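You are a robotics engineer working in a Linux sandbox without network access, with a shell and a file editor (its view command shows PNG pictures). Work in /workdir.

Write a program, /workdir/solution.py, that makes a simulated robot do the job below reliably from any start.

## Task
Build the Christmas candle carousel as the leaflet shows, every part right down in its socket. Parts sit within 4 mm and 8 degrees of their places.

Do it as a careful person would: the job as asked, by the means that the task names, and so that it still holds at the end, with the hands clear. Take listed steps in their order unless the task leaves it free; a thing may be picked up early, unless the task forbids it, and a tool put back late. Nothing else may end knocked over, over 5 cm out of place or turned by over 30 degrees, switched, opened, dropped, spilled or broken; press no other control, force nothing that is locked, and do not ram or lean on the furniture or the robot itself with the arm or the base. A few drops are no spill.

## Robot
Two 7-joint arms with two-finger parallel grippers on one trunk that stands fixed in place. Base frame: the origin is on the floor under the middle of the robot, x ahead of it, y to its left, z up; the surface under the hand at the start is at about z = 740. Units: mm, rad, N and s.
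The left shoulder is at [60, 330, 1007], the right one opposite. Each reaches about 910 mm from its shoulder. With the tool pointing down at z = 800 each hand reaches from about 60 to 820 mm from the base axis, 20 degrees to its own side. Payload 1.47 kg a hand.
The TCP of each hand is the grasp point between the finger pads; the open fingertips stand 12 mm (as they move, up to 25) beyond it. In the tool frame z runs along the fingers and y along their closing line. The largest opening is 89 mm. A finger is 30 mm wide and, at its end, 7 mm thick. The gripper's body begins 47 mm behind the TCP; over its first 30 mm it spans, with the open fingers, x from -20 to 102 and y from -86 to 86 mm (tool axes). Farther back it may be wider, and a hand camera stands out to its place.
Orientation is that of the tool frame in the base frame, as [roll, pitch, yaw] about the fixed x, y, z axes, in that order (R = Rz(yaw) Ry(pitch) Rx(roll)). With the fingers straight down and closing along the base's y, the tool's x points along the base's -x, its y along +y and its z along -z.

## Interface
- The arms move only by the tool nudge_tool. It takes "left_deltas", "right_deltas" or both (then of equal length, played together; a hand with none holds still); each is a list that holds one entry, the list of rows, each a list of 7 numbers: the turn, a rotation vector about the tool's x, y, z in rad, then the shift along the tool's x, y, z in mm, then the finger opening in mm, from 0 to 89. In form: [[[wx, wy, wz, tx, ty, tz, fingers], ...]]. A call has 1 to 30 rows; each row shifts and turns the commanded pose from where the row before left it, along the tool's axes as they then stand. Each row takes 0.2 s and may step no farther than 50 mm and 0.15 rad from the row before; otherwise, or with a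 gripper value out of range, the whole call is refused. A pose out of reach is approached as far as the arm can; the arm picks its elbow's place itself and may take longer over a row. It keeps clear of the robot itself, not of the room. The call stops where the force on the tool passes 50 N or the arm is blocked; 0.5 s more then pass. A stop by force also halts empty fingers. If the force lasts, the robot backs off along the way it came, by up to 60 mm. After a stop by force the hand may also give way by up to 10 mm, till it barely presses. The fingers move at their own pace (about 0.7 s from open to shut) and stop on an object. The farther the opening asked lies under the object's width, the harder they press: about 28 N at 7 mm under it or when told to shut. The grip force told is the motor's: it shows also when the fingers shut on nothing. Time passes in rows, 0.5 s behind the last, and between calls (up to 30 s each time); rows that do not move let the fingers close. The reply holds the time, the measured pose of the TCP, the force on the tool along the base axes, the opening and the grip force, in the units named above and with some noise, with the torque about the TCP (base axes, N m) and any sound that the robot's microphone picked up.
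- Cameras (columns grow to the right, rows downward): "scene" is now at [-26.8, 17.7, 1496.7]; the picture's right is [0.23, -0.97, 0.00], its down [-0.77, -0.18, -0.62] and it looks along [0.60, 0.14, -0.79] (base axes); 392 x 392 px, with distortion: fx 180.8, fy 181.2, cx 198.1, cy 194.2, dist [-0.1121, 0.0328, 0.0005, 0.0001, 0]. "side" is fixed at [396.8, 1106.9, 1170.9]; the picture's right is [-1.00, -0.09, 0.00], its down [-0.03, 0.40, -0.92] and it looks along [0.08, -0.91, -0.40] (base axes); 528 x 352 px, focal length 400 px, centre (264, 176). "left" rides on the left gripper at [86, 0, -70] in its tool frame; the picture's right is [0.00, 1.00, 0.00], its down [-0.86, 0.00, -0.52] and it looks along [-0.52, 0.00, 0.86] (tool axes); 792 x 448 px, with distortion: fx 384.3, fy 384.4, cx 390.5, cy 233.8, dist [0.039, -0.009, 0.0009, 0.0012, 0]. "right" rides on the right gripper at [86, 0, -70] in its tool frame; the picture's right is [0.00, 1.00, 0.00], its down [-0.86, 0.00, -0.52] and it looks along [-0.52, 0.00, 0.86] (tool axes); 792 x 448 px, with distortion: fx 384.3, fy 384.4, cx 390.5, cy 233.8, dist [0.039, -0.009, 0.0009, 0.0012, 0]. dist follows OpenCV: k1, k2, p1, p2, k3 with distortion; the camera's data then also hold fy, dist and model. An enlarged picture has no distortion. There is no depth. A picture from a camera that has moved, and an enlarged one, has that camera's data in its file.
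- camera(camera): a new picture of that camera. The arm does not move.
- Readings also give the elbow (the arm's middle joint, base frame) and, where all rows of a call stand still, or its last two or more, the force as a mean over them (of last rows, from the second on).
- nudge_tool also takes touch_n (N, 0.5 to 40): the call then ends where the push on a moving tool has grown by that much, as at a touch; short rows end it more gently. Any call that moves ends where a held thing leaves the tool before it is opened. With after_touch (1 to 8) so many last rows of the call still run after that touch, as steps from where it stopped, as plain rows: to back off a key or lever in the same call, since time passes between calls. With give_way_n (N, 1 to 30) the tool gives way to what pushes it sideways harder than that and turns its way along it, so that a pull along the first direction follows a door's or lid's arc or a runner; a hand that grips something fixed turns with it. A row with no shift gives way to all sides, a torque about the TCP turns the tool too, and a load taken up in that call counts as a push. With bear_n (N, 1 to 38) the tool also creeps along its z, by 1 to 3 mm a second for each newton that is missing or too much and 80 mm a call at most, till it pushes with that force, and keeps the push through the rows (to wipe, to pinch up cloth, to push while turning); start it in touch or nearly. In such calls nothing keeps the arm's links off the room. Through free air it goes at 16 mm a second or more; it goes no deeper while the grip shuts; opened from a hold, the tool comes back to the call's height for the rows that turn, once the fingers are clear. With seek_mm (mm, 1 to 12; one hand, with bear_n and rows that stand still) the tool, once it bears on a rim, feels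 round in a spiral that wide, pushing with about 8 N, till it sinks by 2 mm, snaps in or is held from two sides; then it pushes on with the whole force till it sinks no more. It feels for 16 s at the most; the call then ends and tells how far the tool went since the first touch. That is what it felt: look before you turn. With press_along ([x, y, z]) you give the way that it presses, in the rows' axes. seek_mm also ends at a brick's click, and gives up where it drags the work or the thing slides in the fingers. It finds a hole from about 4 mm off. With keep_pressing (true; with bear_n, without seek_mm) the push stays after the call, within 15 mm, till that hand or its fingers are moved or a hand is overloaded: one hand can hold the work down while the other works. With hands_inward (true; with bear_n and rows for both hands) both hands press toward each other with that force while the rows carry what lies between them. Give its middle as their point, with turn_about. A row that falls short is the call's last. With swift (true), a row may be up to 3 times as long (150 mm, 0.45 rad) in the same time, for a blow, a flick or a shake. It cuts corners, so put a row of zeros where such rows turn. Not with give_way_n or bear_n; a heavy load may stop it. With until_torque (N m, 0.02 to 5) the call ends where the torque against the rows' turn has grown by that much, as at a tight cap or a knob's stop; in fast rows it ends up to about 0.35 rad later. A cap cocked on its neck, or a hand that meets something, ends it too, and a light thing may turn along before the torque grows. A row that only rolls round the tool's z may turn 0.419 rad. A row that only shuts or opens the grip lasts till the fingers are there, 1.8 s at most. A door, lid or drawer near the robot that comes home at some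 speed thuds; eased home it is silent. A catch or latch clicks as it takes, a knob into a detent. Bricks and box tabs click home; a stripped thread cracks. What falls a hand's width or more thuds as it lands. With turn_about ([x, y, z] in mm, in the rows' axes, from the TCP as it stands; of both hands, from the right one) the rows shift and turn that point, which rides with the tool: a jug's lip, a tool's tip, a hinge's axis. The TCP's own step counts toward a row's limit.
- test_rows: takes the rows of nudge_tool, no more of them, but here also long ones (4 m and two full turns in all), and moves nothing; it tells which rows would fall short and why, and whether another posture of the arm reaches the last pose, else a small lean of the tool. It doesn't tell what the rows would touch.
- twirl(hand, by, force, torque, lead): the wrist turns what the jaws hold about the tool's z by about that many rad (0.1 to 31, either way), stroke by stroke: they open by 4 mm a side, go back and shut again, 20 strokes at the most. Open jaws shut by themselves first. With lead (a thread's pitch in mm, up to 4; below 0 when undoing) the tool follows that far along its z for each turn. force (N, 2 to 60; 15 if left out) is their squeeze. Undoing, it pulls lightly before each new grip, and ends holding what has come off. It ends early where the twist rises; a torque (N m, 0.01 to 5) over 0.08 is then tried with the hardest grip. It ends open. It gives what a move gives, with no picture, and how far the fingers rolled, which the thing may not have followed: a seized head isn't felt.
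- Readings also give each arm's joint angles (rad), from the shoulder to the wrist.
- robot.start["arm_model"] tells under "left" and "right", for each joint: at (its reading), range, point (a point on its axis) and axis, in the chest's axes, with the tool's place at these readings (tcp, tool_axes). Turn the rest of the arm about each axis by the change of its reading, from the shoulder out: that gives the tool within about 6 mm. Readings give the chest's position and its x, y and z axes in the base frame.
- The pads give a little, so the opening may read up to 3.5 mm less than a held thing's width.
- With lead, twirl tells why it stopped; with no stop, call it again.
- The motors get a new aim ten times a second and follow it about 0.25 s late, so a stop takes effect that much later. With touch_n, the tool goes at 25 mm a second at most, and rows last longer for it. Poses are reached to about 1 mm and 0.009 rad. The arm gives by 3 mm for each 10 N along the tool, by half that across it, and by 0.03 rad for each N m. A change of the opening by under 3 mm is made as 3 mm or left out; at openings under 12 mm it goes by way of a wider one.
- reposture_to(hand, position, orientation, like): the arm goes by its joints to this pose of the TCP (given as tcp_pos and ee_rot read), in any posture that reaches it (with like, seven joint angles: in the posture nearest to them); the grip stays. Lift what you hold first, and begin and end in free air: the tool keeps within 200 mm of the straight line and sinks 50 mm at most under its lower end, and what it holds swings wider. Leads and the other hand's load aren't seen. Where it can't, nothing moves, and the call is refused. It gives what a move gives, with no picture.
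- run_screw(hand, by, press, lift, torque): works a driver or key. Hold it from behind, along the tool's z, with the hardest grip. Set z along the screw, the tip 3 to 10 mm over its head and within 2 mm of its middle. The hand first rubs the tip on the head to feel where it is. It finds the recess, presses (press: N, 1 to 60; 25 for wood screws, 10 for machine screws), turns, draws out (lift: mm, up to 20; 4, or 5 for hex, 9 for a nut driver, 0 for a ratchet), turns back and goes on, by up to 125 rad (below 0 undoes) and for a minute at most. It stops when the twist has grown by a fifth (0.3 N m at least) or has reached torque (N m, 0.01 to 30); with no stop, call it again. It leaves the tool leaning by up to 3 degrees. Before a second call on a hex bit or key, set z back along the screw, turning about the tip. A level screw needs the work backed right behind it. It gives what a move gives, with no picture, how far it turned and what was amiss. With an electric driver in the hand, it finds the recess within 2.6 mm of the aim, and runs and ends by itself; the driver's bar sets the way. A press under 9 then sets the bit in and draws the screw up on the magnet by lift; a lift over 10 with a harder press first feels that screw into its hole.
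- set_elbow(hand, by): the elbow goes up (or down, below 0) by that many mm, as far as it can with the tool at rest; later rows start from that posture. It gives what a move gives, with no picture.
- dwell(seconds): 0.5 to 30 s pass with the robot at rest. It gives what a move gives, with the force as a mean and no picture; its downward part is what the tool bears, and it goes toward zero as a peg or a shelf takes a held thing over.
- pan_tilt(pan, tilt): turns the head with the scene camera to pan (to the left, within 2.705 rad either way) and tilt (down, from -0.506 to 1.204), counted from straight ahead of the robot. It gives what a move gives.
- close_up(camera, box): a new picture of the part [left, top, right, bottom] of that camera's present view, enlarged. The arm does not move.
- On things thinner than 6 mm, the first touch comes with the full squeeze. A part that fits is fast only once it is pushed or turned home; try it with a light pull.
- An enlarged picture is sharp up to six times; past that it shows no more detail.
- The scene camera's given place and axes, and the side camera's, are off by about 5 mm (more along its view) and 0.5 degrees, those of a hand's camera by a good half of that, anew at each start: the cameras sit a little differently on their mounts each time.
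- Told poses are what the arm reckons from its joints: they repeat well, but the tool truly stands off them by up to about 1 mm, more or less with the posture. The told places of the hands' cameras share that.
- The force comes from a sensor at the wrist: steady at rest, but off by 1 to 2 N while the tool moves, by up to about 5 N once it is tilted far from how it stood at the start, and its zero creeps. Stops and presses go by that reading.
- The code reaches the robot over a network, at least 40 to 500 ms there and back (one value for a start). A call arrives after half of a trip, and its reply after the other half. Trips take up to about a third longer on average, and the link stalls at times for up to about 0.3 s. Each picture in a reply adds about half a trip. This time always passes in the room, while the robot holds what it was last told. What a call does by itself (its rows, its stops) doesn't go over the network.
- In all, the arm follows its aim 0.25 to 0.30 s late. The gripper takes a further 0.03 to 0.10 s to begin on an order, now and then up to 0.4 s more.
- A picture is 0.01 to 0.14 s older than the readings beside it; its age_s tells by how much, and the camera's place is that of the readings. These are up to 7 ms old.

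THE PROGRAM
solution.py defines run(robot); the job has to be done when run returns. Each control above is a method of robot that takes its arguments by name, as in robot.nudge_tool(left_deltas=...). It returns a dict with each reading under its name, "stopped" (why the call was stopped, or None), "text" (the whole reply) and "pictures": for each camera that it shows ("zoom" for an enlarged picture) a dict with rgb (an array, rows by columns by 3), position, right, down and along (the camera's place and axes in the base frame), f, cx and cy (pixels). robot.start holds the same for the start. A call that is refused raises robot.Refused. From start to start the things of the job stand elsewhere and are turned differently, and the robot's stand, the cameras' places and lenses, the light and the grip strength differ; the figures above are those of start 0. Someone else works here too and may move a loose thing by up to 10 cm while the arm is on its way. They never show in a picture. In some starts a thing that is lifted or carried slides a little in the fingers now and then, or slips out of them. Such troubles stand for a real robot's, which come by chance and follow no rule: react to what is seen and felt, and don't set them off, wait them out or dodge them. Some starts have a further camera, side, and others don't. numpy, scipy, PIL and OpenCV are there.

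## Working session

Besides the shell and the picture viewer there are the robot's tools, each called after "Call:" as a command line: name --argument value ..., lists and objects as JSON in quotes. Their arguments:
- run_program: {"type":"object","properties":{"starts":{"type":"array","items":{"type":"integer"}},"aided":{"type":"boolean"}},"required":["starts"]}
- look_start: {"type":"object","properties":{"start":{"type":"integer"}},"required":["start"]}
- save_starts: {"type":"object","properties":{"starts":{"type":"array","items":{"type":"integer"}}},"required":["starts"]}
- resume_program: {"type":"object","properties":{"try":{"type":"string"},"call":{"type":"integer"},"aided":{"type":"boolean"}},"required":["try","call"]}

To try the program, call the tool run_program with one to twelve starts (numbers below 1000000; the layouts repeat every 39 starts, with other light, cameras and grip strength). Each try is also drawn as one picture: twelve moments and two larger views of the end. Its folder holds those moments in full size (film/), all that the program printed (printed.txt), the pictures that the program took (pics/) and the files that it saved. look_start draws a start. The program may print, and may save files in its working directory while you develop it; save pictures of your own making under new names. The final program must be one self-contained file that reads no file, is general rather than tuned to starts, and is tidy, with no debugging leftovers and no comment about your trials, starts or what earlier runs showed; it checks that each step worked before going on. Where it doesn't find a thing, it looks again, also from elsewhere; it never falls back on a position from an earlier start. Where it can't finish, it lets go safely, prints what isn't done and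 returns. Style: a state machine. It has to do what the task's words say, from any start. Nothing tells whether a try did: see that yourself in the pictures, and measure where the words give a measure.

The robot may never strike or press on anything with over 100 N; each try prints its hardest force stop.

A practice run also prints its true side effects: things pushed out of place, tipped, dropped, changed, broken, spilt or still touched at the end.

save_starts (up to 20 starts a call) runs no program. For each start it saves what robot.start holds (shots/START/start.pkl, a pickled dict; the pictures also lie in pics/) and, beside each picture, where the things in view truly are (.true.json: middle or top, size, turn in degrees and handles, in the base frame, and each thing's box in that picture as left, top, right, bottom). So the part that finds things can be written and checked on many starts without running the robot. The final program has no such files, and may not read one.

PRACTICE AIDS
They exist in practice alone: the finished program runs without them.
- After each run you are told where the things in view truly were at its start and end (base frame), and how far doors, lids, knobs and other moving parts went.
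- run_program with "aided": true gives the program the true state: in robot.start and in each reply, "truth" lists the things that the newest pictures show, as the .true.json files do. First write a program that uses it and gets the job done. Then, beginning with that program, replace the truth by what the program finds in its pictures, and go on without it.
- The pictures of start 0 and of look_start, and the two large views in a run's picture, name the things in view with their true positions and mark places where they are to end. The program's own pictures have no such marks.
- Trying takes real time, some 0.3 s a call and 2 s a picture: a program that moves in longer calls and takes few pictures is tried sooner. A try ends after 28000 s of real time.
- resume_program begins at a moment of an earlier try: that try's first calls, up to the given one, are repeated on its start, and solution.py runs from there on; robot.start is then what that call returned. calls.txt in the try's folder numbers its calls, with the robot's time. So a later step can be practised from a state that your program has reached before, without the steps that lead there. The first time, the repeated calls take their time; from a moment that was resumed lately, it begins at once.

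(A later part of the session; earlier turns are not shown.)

Call:
run_program --starts '[0,2,8,9,14,15,17,19,20,31,35,37]'

```text
start 0: the program ran to its end; ended at 70 s after 26 calls; force stops 0; side effects: none; picture: runs/010_start0/film.png
truly, at the start (base frame, mm): carousel base middle [559.0, 158.0, 761.0], turned -78.0 degrees; carousel post middle [654.0, 509.0, 814.0], turned -74.0 degrees; small red candle middle [608.0, 496.0, 783.0], turned -74.0 degrees; carousel post middle [666.0, 464.0, 814.0], turned -74.0 degrees; small red candle middle [620.0, 452.0, 783.0], turned -74.0 degrees; carousel post middle [678.0, 420.0, 814.0], turned -74.0 degrees; small red candle middle [632.0, 407.0, 783.0], turned -74.0 degrees; carousel post middle [691.0, 376.0, 814.0], turned -74.0 degrees; small red candle middle [645.0, 363.0, 783.0], turned -74.0 degrees; carousel turntable middle [481.0, 387.0, 832.0], turned 96.0 degrees; little fir tree middle [354.0, -141.0, 769.0], turned -85.0 degrees; little fir tree middle [401.0, 76.0, 769.0], turned -96.0 degrees; little fir tree middle [377.0, -52.0, 769.0], turned 57.0 degrees; carousel cross middle [445.0, 568.0, 746.0], turned -48.0 degrees; carousel hub middle [429.0, -289.0, 750.0], turned 32.0 degrees; carousel vane middle [417.0, -169.0, 746.0], turned 73.0 degrees
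truly, at the end (base frame, mm): carousel base middle [559.0, 158.0, 761.0], turned -78.0 degrees; carousel post middle [654.0, 509.0, 814.0], turned -74.0 degrees; small red candle middle [608.0, 496.0, 783.0], turned -74.0 degrees; carousel post middle [666.0, 464.0, 814.0], turned -74.0 degrees; small red candle middle [620.0, 452.0, 783.0], turned -74.0 degrees; carousel post middle [678.0, 420.0, 814.0], turned -74.0 degrees; small red candle middle [632.0, 407.0, 783.0], turned -74.0 degrees; carousel post middle [691.0, 376.0, 814.0], turned -74.0 degrees; small red candle middle [645.0, 363.0, 783.0], turned -74.0 degrees; carousel turntable middle [481.0, 387.0, 832.0], turned 96.0 degrees; little fir tree middle [354.0, -141.0, 769.0], turned -85.0 degrees; little fir tree middle [401.0, 76.0, 769.0], turned -96.0 degrees; little fir tree middle [377.0, -52.0, 769.0], turned 57.0 degrees; carousel cross middle [445.0, 568.0, 746.0], turned -48.0 degrees; carousel hub middle [429.0, -289.0, 750.0], turned 32.0 degrees; carousel vane middle [417.0, -169.0, 746.0], turned 73.0 degrees

start 2: the program ran to its end; ended at 67 s after 26 calls; force stops 0; side effects: none; picture: runs/010_start2/film.png
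truly, at the start (base frame, mm): carousel base middle [509.0, 14.0, 761.0], turned -81.0 degrees; carousel post middle [650.0, 322.0, 814.0], turned -88.0 degrees; small red candle middle [602.0, 320.0, 783.0], turned -88.0 degrees; carousel post middle [652.0, 276.0, 814.0], turned -88.0 degrees; small red candle middle [604.0, 274.0, 783.0], turned -88.0 degrees; carousel post middle [653.0, 230.0, 814.0], turned -88.0 degrees; small red candle middle [605.0, 228.0, 783.0], turned -88.0 degrees; carousel post middle [655.0, 184.0, 814.0], turned -88.0 degrees; small red candle middle [607.0, 182.0, 783.0], turned -88.0 degrees; carousel turntable middle [716.0, 443.0, 832.0], turned 85.0 degrees; little fir tree middle [352.0, 10.0, 769.0], turned 130.0 degrees; little fir tree middle [407.0, -155.0, 769.0], turned -49.0 degrees; little fir tree middle [422.0, -208.0, 769.0], turned -142.0 degrees; carousel cross middle [465.0, 365.0, 746.0], turned 57.0 degrees; carousel hub middle [369.0, -319.0, 750.0], turned 179.0 degrees; carousel vane middle [452.0, -316.0, 746.0], turned -110.0 degrees
truly, at the end (base frame, mm): carousel base middle [509.0, 14.0, 761.0], turned -81.0 degrees; carousel post middle [650.0, 322.0, 814.0], turned -88.0 degrees; small red candle middle [602.0, 320.0, 783.0], turned -88.0 degrees; carousel post middle [652.0, 276.0, 814.0], turned -88.0 degrees; small red candle middle [604.0, 274.0, 783.0], turned -88.0 degrees; carousel post middle [653.0, 230.0, 814.0], turned -88.0 degrees; small red candle middle [605.0, 228.0, 783.0], turned -88.0 degrees; carousel post middle [655.0, 184.0, 814.0], turned -88.0 degrees; small red candle middle [607.0, 182.0, 783.0], turned -88.0 degrees; carousel turntable middle [716.0, 443.0, 832.0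], turned 85.0 degrees; little fir tree middle [352.0, 10.0, 769.0], turned 130.0 degrees; little fir tree middle [407.0, -155.0, 769.0], turned -49.0 degrees; little fir tree middle [422.0, -208.0, 769.0], turned -142.0 degrees; carousel cross middle [465.0, 365.0, 746.0], turned 57.0 degrees; carousel hub middle [369.0, -319.0, 750.0], turned 179.0 degrees; carousel vane middle [452.0, -316.0, 746.0], turned -110.0 degrees

start 8: the program ran to its end; ended at 61 s after 26 calls; force stops 0; side effects: none; picture: runs/010_start8/film.png
truly, at the start (base frame, mm): carousel base middle [698.0, 68.0, 761.0], turned -94.0 degrees; carousel post middle [776.0, 450.0, 814.0], turned -100.0 degrees; small red candle middle [728.0, 458.0, 783.0], turned -100.0 degrees; carousel post middle [768.0, 404.0, 814.0], turned -100.0 degrees; small red candle middle [721.0, 412.0, 783.0], turned -100.0 degrees; carousel post middle [760.0, 359.0, 814.0], turned -100.0 degrees; small red candle middle [713.0, 367.0, 783.0], turned -100.0 degrees; carousel post middle [752.0, 314.0, 814.0], turned -100.0 degrees; small red candle middle [705.0, 322.0, 783.0], turned -100.0 degrees; carousel turntable middle [508.0, 192.0, 832.0], turned 70.0 degrees; little fir tree middle [845.0, -4.0, 769.0], turned 65.0 degrees; little fir tree middle [499.0, -341.0, 769.0], turned 88.0 degrees; little fir tree middle [519.0, -9.0, 769.0], turned 19.0 degrees; carousel cross middle [589.0, 524.0, 746.0], turned -2.0 degrees; carousel hub middle [564.0, -251.0, 750.0], turned 14.0 degrees; carousel vane middle [523.0, -130.0, 746.0], turned -133.0 degrees
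truly, at the end (base frame, mm): carousel base middle [698.0, 68.0, 761.0], turned -94.0 degrees; carousel post middle [776.0, 450.0, 814.0], turned -100.0 degrees; small red candle middle [728.0, 458.0, 783.0], turned -100.0 degrees; carousel post middle [768.0, 404.0, 814.0], turned -100.0 degrees; small red candle middle [721.0, 412.0, 783.0], turned -100.0 degrees; carousel post middle [760.0, 359.0, 814.0], turned -100.0 degrees; small red candle middle [713.0, 367.0, 783.0], turned -100.0 degrees; carousel post middle [752.0, 314.0, 814.0], turned -100.0 degrees; small red candle middle [705.0, 322.0, 783.0], turned -100.0 degrees; carousel turntable middle [508.0, 192.0, 832.0], turned 70.0 degrees; little fir tree middle [845.0, -4.0, 769.0], turned 65.0 degrees; little fir tree middle [499.0, -341.0, 769.0], turned 88.0 degrees; little fir tree middle [519.0, -9.0, 769.0], turned 19.0 degrees; carousel cross middle [589.0, 524.0, 746.0], turned -2.0 degrees; carousel hub middle [564.0, -251.0, 750.0], turned 14.0 degrees; carousel vane middle [523.0, -130.0, 746.0], turned -133.0 degrees

start 9: the program ran to its end; ended at 62 s after 26 calls; force stops 0; side effects: none; picture: runs/010_start9/film.png
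truly, at the start (base frame, mm): carousel base middle [479.0, 197.0, 761.0], turned -75.0 degrees; carousel post middle [596.0, 502.0, 814.0], turned -91.0 degrees; small red candle middle [548.0, 503.0, 783.0], turned -91.0 degrees; carousel post middle [595.0, 456.0, 814.0], turned -91.0 degrees; small red candle middle [547.0, 457.0, 783.0], turned -91.0 degrees; carousel post middle [594.0, 410.0, 814.0], turned -91.0 degrees; small red candle middle [546.0, 411.0, 783.0], turned -91.0 degrees; carousel post middle [593.0, 364.0, 814.0], turned -91.0 degrees; small red candle middle [545.0, 365.0, 783.0], turned -91.0 degrees; carousel turntable middle [743.0, 519.0, 832.0], turned -69.0 degrees; little fir tree middle [527.0, -225.0, 769.0], turned 131.0 degrees; little fir tree middle [307.0, 50.0, 769.0], turned 28.0 degrees; little fir tree middle [306.0, 127.0, 769.0], turned 47.0 degrees; carousel cross middle [428.0, 524.0, 746.0], turned 99.0 degrees; carousel hub middle [372.0, -95.0, 750.0], turned -31.0 degrees; carousel vane middle [456.0, -256.0, 746.0], turned -116.0 degrees
truly, at the end (base frame, mm): carousel base middle [479.0, 197.0, 761.0], turned -75.0 degrees; carousel post middle [596.0, 502.0, 814.0], turned -91.0 degrees; small red candle middle [548.0, 503.0, 783.0], turned -91.0 degrees; carousel post middle [595.0, 456.0, 814.0], turned -91.0 degrees; small red candle middle [547.0, 457.0, 783.0], turned -91.0 degrees; carousel post middle [594.0, 410.0, 814.0], turned -91.0 degrees; small red candle middle [546.0, 411.0, 783.0], turned -91.0 degrees; carousel post middle [593.0, 364.0, 814.0], turned -91.0 degrees; small red candle middle [545.0, 365.0, 783.0], turned -91.0 degrees; carousel turntable middle [743.0, 519.0, 832.0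], turned -69.0 degrees; little fir tree middle [527.0, -225.0, 769.0], turned 131.0 degrees; little fir tree middle [307.0, 50.0, 769.0], turned 28.0 degrees; little fir tree middle [306.0, 127.0, 769.0], turned 47.0 degrees; carousel cross middle [428.0, 524.0, 746.0], turned 99.0 degrees; carousel hub middle [372.0, -95.0, 750.0], turned -31.0 degrees; carousel vane middle [456.0, -256.0, 746.0], turned -116.0 degrees

start 14: the program ran to its end; ended at 70 s after 26 calls; force stops 0; side effects: none; picture: runs/010_start14/film.png
truly, at the start (base frame, mm): carousel base middle [429.0, 55.0, 761.0], turned -81.0 degrees; carousel post middle [572.0, 385.0, 814.0], turned -99.0 degrees; small red candle middle [524.0, 393.0, 783.0], turned -99.0 degrees; carousel post middle [564.0, 339.0, 814.0], turned -99.0 degrees; small red candle middle [517.0, 347.0, 783.0], turned -99.0 degrees; carousel post middle [557.0, 294.0, 814.0], turned -99.0 degrees; small red candle middle [509.0, 302.0, 783.0], turned -99.0 degrees; carousel post middle [549.0, 249.0, 814.0], turned -99.0 degrees; small red candle middle [502.0, 256.0, 783.0], turned -99.0 degrees; carousel turntable middle [364.0, 279.0, 832.0], turned -179.0 degrees; little fir tree middle [253.0, -39.0, 769.0], turned -90.0 degrees; little fir tree middle [303.0, -121.0, 769.0], turned -92.0 degrees; little fir tree middle [296.0, -187.0, 769.0], turned 147.0 degrees; carousel cross middle [345.0, 478.0, 746.0], turned 65.0 degrees; carousel hub middle [292.0, -274.0, 750.0], turned -7.0 degrees; carousel vane middle [416.0, -145.0, 762.0], turned 80.0 degrees
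truly, at the end (base frame, mm): carousel base middle [429.0, 55.0, 761.0], turned -81.0 degrees; carousel post middle [572.0, 385.0, 814.0], turned -99.0 degrees; small red candle middle [524.0, 393.0, 783.0], turned -99.0 degrees; carousel post middle [564.0, 339.0, 814.0], turned -99.0 degrees; small red candle middle [517.0, 347.0, 783.0], turned -99.0 degrees; carousel post middle [557.0, 294.0, 814.0], turned -99.0 degrees; small red candle middle [509.0, 302.0, 783.0], turned -99.0 degrees; carousel post middle [549.0, 249.0, 814.0], turned -99.0 degrees; small red candle middle [502.0, 256.0, 783.0], turned -99.0 degrees; carousel turntable middle [364.0, 279.0, 832.0], turned -179.0 degrees; little fir tree middle [253.0, -39.0, 769.0], turned -90.0 degrees; little fir tree middle [303.0, -121.0, 769.0], turned -92.0 degrees; little fir tree middle [296.0, -187.0, 769.0], turned 147.0 degrees; carousel cross middle [345.0, 478.0, 746.0], turned 65.0 degrees; carousel hub middle [292.0, -274.0, 750.0], turned -7.0 degrees; carousel vane middle [416.0, -145.0, 762.0], turned 80.0 degrees

start 15: the program ran to its end; ended at 62 s after 26 calls; force stops 0; side effects: none; picture: runs/010_start15/film.png
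truly, at the start (base frame, mm): carousel base middle [663.0, 93.0, 761.0], turned -91.0 degrees; carousel post middle [790.0, 370.0, 814.0], turned -112.0 degrees; small red candle middle [745.0, 388.0, 783.0], turned -112.0 degrees; carousel post middle [772.0, 327.0, 814.0], turned -112.0 degrees; small red candle middle [728.0, 345.0, 783.0], turned -112.0 degrees; carousel post middle [755.0, 285.0, 814.0], turned -112.0 degrees; small red candle middle [710.0, 303.0, 783.0], turned -112.0 degrees; carousel post middle [737.0, 242.0, 814.0], turned -112.0 degrees; small red candle middle [693.0, 260.0, 783.0], turned -112.0 degrees; carousel turntable middle [538.0, 291.0, 832.0], turned -60.0 degrees; little fir tree middle [486.0, 152.0, 769.0], turned -50.0 degrees; little fir tree middle [525.0, -196.0, 769.0], turned 79.0 degrees; little fir tree middle [457.0, -166.0, 769.0], turned -104.0 degrees; carousel cross middle [686.0, 545.0, 746.0], turned 31.0 degrees; carousel hub middle [517.0, -342.0, 750.0], turned 56.0 degrees; carousel vane middle [895.0, -110.0, 746.0], turned 35.0 degrees
truly, at the end (base frame, mm): carousel base middle [663.0, 93.0, 761.0], turned -91.0 degrees; carousel post middle [790.0, 370.0, 814.0], turned -112.0 degrees; small red candle middle [745.0, 388.0, 783.0], turned -112.0 degrees; carousel post middle [772.0, 327.0, 814.0], turned -112.0 degrees; small red candle middle [728.0, 345.0, 783.0], turned -112.0 degrees; carousel post middle [755.0, 285.0, 814.0], turned -112.0 degrees; small red candle middle [710.0, 303.0, 783.0], turned -112.0 degrees; carousel post middle [737.0, 242.0, 814.0], turned -112.0 degrees; small red candle middle [693.0, 260.0, 783.0], turned -112.0 degrees; carousel turntable middle [538.0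, 291.0, 832.0], turned -60.0 degrees; little fir tree middle [486.0, 152.0, 769.0], turned -50.0 degrees; little fir tree middle [525.0, -196.0, 769.0], turned 79.0 degrees; little fir tree middle [457.0, -166.0, 769.0], turned -104.0 degrees; carousel cross middle [686.0, 545.0, 746.0], turned 31.0 degrees; carousel hub middle [517.0, -342.0, 750.0], turned 56.0 degrees; carousel vane middle [895.0, -110.0, 746.0], turned 35.0 degrees

start 17: the program ran to its end; ended at 68 s after 26 calls; force stops 0; side effects: none; picture: runs/010_start17/film.png
truly, at the start (base frame, mm): carousel base middle [662.0, 104.0, 761.0], turned -81.0 degrees; carousel post middle [771.0, 390.0, 814.0], turned -123.0 degrees; small red candle middle [731.0, 417.0, 783.0], turned -123.0 degrees; carousel post middle [746.0, 352.0, 814.0], turned -123.0 degrees; small red candle middle [706.0, 378.0, 783.0], turned -123.0 degrees; carousel post middle [721.0, 313.0, 814.0], turned -123.0 degrees; small red candle middle [681.0, 339.0, 783.0], turned -123.0 degrees; carousel post middle [696.0, 275.0, 814.0], turned -123.0 degrees; small red candle middle [656.0, 301.0, 783.0], turned -123.0 degrees; carousel turntable middle [526.0, 292.0, 837.0], turned -90.0 degrees; little fir tree middle [491.0, -127.0, 769.0], turned 141.0 degrees; little fir tree middle [492.0, 108.0, 769.0], turned -158.0 degrees; little fir tree middle [871.0, -199.0, 769.0], turned 148.0 degrees; carousel cross middle [520.0, 448.0, 746.0], turned -100.0 degrees; carousel hub middle [484.0, -271.0, 750.0], turned 35.0 degrees; carousel vane middle [625.0, -95.0, 762.0], turned 89.0 degrees
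truly, at the end (base frame, mm): carousel base middle [662.0, 104.0, 761.0], turned -81.0 degrees; carousel post middle [771.0, 390.0, 814.0], turned -123.0 degrees; small red candle middle [731.0, 417.0, 783.0], turned -123.0 degrees; carousel post middle [746.0, 352.0, 814.0], turned -123.0 degrees; small red candle middle [706.0, 378.0, 783.0], turned -123.0 degrees; carousel post middle [721.0, 313.0, 814.0], turned -123.0 degrees; small red candle middle [681.0, 339.0, 783.0], turned -123.0 degrees; carousel post middle [696.0, 275.0, 814.0], turned -123.0 degrees; small red candle middle [656.0, 301.0, 783.0], turned -123.0 degrees; carousel turntable middle [526.0, 292.0, 837.0], turned -90.0 degrees; little fir tree middle [491.0, -127.0, 769.0], turned 141.0 degrees; little fir tree middle [492.0, 108.0, 769.0], turned -158.0 degrees; little fir tree middle [871.0, -199.0, 769.0], turned 148.0 degrees; carousel cross middle [520.0, 448.0, 746.0], turned -100.0 degrees; carousel hub middle [484.0, -271.0, 750.0], turned 35.0 degrees; carousel vane middle [625.0, -95.0, 762.0], turned 89.0 degrees

start 19: the program ran to its end; ended at 61 s after 26 calls; force stops 0; side effects: none; picture: runs/010_start19/film.png
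truly, at the start (base frame, mm): carousel base middle [652.0, 41.0, 761.0], turned -94.0 degrees; carousel post middle [752.0, 396.0, 814.0], turned -70.0 degrees; small red candle middle [707.0, 380.0, 783.0], turned -70.0 degrees; carousel post middle [768.0, 352.0, 814.0], turned -70.0 degrees; small red candle middle [723.0, 336.0, 783.0], turned -70.0 degrees; carousel post middle [783.0, 309.0, 814.0], turned -70.0 degrees; small red candle middle [738.0, 293.0, 783.0], turned -70.0 degrees; carousel post middle [799.0, 266.0, 814.0], turned -70.0 degrees; small red candle middle [753.0, 250.0, 783.0], turned -70.0 degrees; carousel turntable middle [615.0, 323.0, 823.0], turned -2.0 degrees; little fir tree middle [469.0, -308.0, 769.0], turned 74.0 degrees; little fir tree middle [462.0, -261.0, 769.0], turned 83.0 degrees; little fir tree middle [501.0, 89.0, 769.0], turned 178.0 degrees; carousel cross middle [576.0, 469.0, 746.0], turned 82.0 degrees; carousel hub middle [488.0, -394.0, 750.0], turned 97.0 degrees; carousel vane middle [484.0, -63.0, 746.0], turned -82.0 degrees
truly, at the end (base frame, mm): carousel base middle [652.0, 41.0, 761.0], turned -94.0 degrees; carousel post middle [752.0, 396.0, 814.0], turned -70.0 degrees; small red candle middle [707.0, 380.0, 783.0], turned -70.0 degrees; carousel post middle [768.0, 352.0, 814.0], turned -70.0 degrees; small red candle middle [723.0, 336.0, 783.0], turned -70.0 degrees; carousel post middle [783.0, 309.0, 814.0], turned -70.0 degrees; small red candle middle [738.0, 293.0, 783.0], turned -70.0 degrees; carousel post middle [799.0, 266.0, 814.0], turned -70.0 degrees; small red candle middle [753.0, 250.0, 783.0], turned -70.0 degrees; carousel turntable middle [615.0, 323.0, 823.0],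 turned -2.0 degrees; little fir tree middle [469.0, -308.0, 769.0], turned 74.0 degrees; little fir tree middle [462.0, -261.0, 769.0], turned 83.0 degrees; little fir tree middle [501.0, 89.0, 769.0], turned 178.0 degrees; carousel cross middle [576.0, 469.0, 746.0], turned 82.0 degrees; carousel hub middle [488.0, -394.0, 750.0], turned 97.0 degrees; carousel vane middle [484.0, -63.0, 746.0], turned -82.0 degrees

start 20: the program ran to its end; ended at 61 s after 26 calls; force stops 0; side effects: none; picture: runs/010_start20/film.png
truly, at the start (base frame, mm): carousel base middle [732.0, 194.0, 761.0], turned -88.0 degrees; carousel post middle [733.0, 495.0, 814.0], turned -77.0 degrees; small red candle middle [686.0, 484.0, 783.0], turned -77.0 degrees; carousel post middle [743.0, 451.0, 814.0], turned -77.0 degrees; small red candle middle [696.0, 440.0, 783.0], turned -77.0 degrees; carousel post middle [754.0, 406.0, 814.0], turned -77.0 degrees; small red candle middle [707.0, 395.0, 783.0], turned -77.0 degrees; carousel post middle [764.0, 361.0, 814.0], turned -77.0 degrees; small red candle middle [717.0, 350.0, 783.0], turned -77.0 degrees; carousel turntable middle [537.0, 421.0, 837.0], turned -94.0 degrees; little fir tree middle [500.0, 277.0, 769.0], turned -22.0 degrees; little fir tree middle [528.0, 150.0, 769.0], turned -67.0 degrees; little fir tree middle [532.0, 56.0, 769.0], turned 129.0 degrees; carousel cross middle [625.0, 670.0, 746.0], turned 133.0 degrees; carousel hub middle [644.0, -163.0, 750.0], turned -166.0 degrees; carousel vane middle [653.0, 21.0, 746.0], turned 37.0 degrees
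truly, at the end (base frame, mm): carousel base middle [732.0, 194.0, 761.0], turned -88.0 degrees; carousel post middle [733.0, 495.0, 814.0], turned -77.0 degrees; small red candle middle [686.0, 484.0, 783.0], turned -77.0 degrees; carousel post middle [743.0, 451.0, 814.0], turned -77.0 degrees; small red candle middle [696.0, 440.0, 783.0], turned -77.0 degrees; carousel post middle [754.0, 406.0, 814.0], turned -77.0 degrees; small red candle middle [707.0, 395.0, 783.0], turned -77.0 degrees; carousel post middle [764.0, 361.0, 814.0], turned -77.0 degrees; small red candle middle [717.0, 350.0, 783.0], turned -77.0 degrees; carousel turntable middle [537.0, 421.0, 837.0], turned -94.0 degrees; little fir tree middle [500.0, 277.0, 769.0], turned -22.0 degrees; little fir tree middle [528.0, 150.0, 769.0], turned -67.0 degrees; little fir tree middle [532.0, 56.0, 769.0], turned 129.0 degrees; carousel cross middle [625.0, 670.0, 746.0], turned 133.0 degrees; carousel hub middle [644.0, -163.0, 750.0], turned -166.0 degrees; carousel vane middle [653.0, 21.0, 746.0], turned 37.0 degrees

start 31: the program ran to its end; ended at 62 s after 26 calls; force stops 0; side effects: none; picture: runs/010_start31/film.png
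truly, at the start (base frame, mm): carousel base middle [468.0, -47.0, 761.0], turned -17.0 degrees; carousel post middle [558.0, 300.0, 814.0], turned -94.0 degrees; small red candle middle [510.0, 304.0, 783.0], turned -94.0 degrees; carousel post middle [554.0, 254.0, 814.0], turned -94.0 degrees; small red candle middle [506.0, 258.0, 783.0], turned -94.0 degrees; carousel post middle [551.0, 209.0, 814.0], turned -94.0 degrees; small red candle middle [503.0, 212.0, 783.0], turned -94.0 degrees; carousel post middle [547.0, 163.0, 814.0], turned -94.0 degrees; small red candle middle [499.0, 166.0, 783.0], turned -94.0 degrees; carousel turntable middle [286.0, 146.0, 832.0], turned -89.0 degrees; little fir tree middle [322.0, -428.0, 769.0], turned 66.0 degrees; little fir tree middle [255.0, -9.0, 769.0], turned -39.0 degrees; little fir tree middle [281.0, -319.0, 769.0], turned 63.0 degrees; carousel cross middle [318.0, 324.0, 746.0], turned -179.0 degrees; carousel hub middle [296.0, -520.0, 750.0], turned 33.0 degrees; carousel vane middle [427.0, -319.0, 762.0], turned 95.0 degrees
truly, at the end (base frame, mm): carousel base middle [468.0, -47.0, 761.0], turned -17.0 degrees; carousel post middle [558.0, 300.0, 814.0], turned -94.0 degrees; small red candle middle [510.0, 304.0, 783.0], turned -94.0 degrees; carousel post middle [554.0, 254.0, 814.0], turned -94.0 degrees; small red candle middle [506.0, 258.0, 783.0], turned -94.0 degrees; carousel post middle [551.0, 209.0, 814.0], turned -94.0 degrees; small red candle middle [503.0, 212.0, 783.0], turned -94.0 degrees; carousel post middle [547.0, 163.0, 814.0], turned -94.0 degrees; small red candle middle [499.0, 166.0, 783.0], turned -94.0 degrees; carousel turntable middle [286.0, 146.0, 832.0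], turned -89.0 degrees; little fir tree middle [322.0, -428.0, 769.0], turned 66.0 degrees; little fir tree middle [255.0, -9.0, 769.0], turned -39.0 degrees; little fir tree middle [281.0, -319.0, 769.0], turned 63.0 degrees; carousel cross middle [318.0, 324.0, 746.0], turned -179.0 degrees; carousel hub middle [296.0, -520.0, 750.0], turned 33.0 degrees; carousel vane middle [427.0, -319.0, 762.0], turned 95.0 degrees

start 35: the program ran to its end; ended at 58 s after 26 calls; force stops 0; side effects: none; picture: runs/010_start35/film.png
truly, at the start (base frame, mm): carousel base middle [647.0, 119.0, 761.0], turned -80.0 degrees; carousel post middle [758.0, 411.0, 814.0], turned -95.0 degrees; small red candle middle [710.0, 415.0, 783.0], turned -95.0 degrees; carousel post middle [754.0, 365.0, 814.0], turned -95.0 degrees; small red candle middle [707.0, 369.0, 783.0], turned -95.0 degrees; carousel post middle [751.0, 319.0, 814.0], turned -95.0 degrees; small red candle middle [703.0, 323.0, 783.0], turned -95.0 degrees; carousel post middle [747.0, 274.0, 814.0], turned -95.0 degrees; small red candle middle [699.0, 277.0, 783.0], turned -95.0 degrees; carousel turntable middle [771.0, 534.0, 832.0], turned 97.0 degrees; little fir tree middle [508.0, -93.0, 769.0], turned 44.0 degrees; little fir tree middle [453.0, 50.0, 769.0], turned 99.0 degrees; little fir tree middle [507.0, -285.0, 769.0], turned 5.0 degrees; carousel cross middle [558.0, 460.0, 746.0], turned 107.0 degrees; carousel hub middle [500.0, -374.0, 750.0], turned -4.0 degrees; carousel vane middle [909.0, -180.0, 746.0], turned 74.0 degrees
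truly, at the end (base frame, mm): carousel base middle [647.0, 119.0, 761.0], turned -80.0 degrees; carousel post middle [758.0, 411.0, 814.0], turned -95.0 degrees; small red candle middle [710.0, 415.0, 783.0], turned -95.0 degrees; carousel post middle [754.0, 365.0, 814.0], turned -95.0 degrees; small red candle middle [707.0, 369.0, 783.0], turned -95.0 degrees; carousel post middle [751.0, 319.0, 814.0], turned -95.0 degrees; small red candle middle [703.0, 323.0, 783.0], turned -95.0 degrees; carousel post middle [747.0, 274.0, 814.0], turned -95.0 degrees; small red candle middle [699.0, 277.0, 783.0], turned -95.0 degrees; carousel turntable middle [771.0, 534.0, 832.0], turned 97.0 degrees; little fir tree middle [508.0, -93.0, 769.0], turned 44.0 degrees; little fir tree middle [453.0, 50.0, 769.0], turned 99.0 degrees; little fir tree middle [507.0, -285.0, 769.0], turned 5.0 degrees; carousel cross middle [558.0, 460.0, 746.0], turned 107.0 degrees; carousel hub middle [500.0, -374.0, 750.0], turned -4.0 degrees; carousel vane middle [909.0, -180.0, 746.0], turned 74.0 degrees

start 37: the program ran to its end; ended at 66 s after 26 calls; force stops 0; side effects: none; picture: runs/010_start37/film.png
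truly, at the start (base frame, mm): carousel base middle [573.0, 64.0, 761.0], turned -99.0 degrees; carousel post middle [660.0, 406.0, 814.0], turned -92.0 degrees; small red candle middle [612.0, 407.0, 783.0], turned -92.0 degrees; carousel post middle [659.0, 360.0, 814.0], turned -92.0 degrees; small red candle middle [611.0, 361.0, 783.0], turned -92.0 degrees; carousel post middle [658.0, 314.0, 814.0], turned -92.0 degrees; small red candle middle [610.0, 316.0, 783.0], turned -92.0 degrees; carousel post middle [657.0, 268.0, 814.0], turned -92.0 degrees; small red candle middle [609.0, 270.0, 783.0], turned -92.0 degrees; carousel turntable middle [519.0, 230.0, 823.0], turned 88.0 degrees; little fir tree middle [410.0, 42.0, 769.0], turned 79.0 degrees; little fir tree middle [418.0, -137.0, 769.0], turned -68.0 degrees; little fir tree middle [440.0, -376.0, 769.0], turned -97.0 degrees; carousel cross middle [489.0, 477.0, 746.0], turned 105.0 degrees; carousel hub middle [471.0, -304.0, 750.0], turned -51.0 degrees; carousel vane middle [561.0, -119.0, 762.0], turned 90.0 degrees
truly, at the end (base frame, mm): carousel base middle [573.0, 64.0, 761.0], turned -99.0 degrees; carousel post middle [660.0, 406.0, 814.0], turned -92.0 degrees; small red candle middle [612.0, 407.0, 783.0], turned -92.0 degrees; carousel post middle [659.0, 360.0, 814.0], turned -92.0 degrees; small red candle middle [611.0, 361.0, 783.0], turned -92.0 degrees; carousel post middle [658.0, 314.0, 814.0], turned -92.0 degrees; small red candle middle [610.0, 316.0, 783.0], turned -92.0 degrees; carousel post middle [657.0, 268.0, 814.0], turned -92.0 degrees; small red candle middle [609.0, 270.0, 783.0], turned -92.0 degrees; carousel turntable middle [530.0, 227.0, 823.0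], turned 88.0 degrees; little fir tree middle [410.0, 42.0, 769.0], turned 79.0 degrees; little fir tree middle [418.0, -137.0, 769.0], turned -68.0 degrees; little fir tree middle [440.0, -376.0, 769.0], turned -97.0 degrees; carousel cross middle [489.0, 477.0, 746.0], turned 105.0 degrees; carousel hub middle [471.0, -304.0, 750.0], turned -51.0 degrees; carousel vane middle [561.0, -119.0, 762.0], turned 90.0 degrees
```

```bash
cd /workdir && ls -la . src && wc -l src/*.py *.py
```

```text
.:
total 120
drwxr-xr-x  8 agent agent  4096 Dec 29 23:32 .
drwxr-xr-x 22 root  root   4096 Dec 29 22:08 ..
-rw-r--r--  1 agent agent   322 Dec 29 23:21 build.py
-rw-r--r--  1 agent agent  1172 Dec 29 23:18 dev.py
-rw-r--r--  1 agent agent  1785 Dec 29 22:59 explib.py
-rw-r--r--  1 agent agent   326 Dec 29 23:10 lv.py
-rw-r--r--  1 agent agent   631 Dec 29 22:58 mont.py
drwxr-xr-x  2 agent agent  4096 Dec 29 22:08 pics
-rw-r--r--  1 agent agent  2891 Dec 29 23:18 pm.py
-rw-r--r--  1 agent agent   527 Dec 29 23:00 rot.py
drwxr-xr-x 21 agent agent  4096 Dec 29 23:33 runs
drwxr-xr-x 41 agent agent  4096 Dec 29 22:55 shots
-rw-r--r--  1 agent agent 27352 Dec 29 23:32 solution.py
drwxr-xr-x  2 agent agent  4096 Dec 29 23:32 src
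drwxr-xr-x  3 agent agent  4096 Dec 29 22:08 start0
-rw-r--r--  1 agent agent  1136 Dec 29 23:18 t1.py
-rw-r--r--  1 agent agent  3277 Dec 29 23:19 t2.py
-rw-r--r--  1 agent agent  1008 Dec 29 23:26 t3.py
-rw-r--r--  1 agent agent  3642 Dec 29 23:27 t4.py
drwxr-xr-x  2 agent agent  4096 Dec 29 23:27 tmp
-rw-r--r--  1 agent agent  1371 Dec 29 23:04 topmap.py
-rw-r--r--  1 agent agent  2053 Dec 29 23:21 x1.py
-rw-r--r--  1 agent agent  1213 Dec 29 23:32 x2.py

src:
total 40
drwxr-xr-x 2 agent agent 4096 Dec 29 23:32 .
drwxr-xr-x 8 agent agent 4096 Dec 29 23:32 ..
-rw-r--r-- 1 agent agent 5554 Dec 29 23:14 a_geom.py
-rw-r--r-- 1 agent agent 3485 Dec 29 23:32 b_models.py
-rw-r--r-- 1 agent agent 9610 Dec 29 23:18 c_fit.py
-rw-r--r-- 1 agent agent 7488 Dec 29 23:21 d_arm.py
  164 src/a_geom.py
   75 src/b_models.py
  187 src/c_fit.py
  168 src/d_arm.py
    5 build.py
   23 dev.py
   32 explib.py
    6 lv.py
   13 mont.py
   39 pm.py
    9 rot.py
  616 solution.py
   18 t1.py
   39 t2.py
   17 t3.py
   42 t4.py
   28 topmap.py
   32 x1.py
   20 x2.py
 1533 total
```

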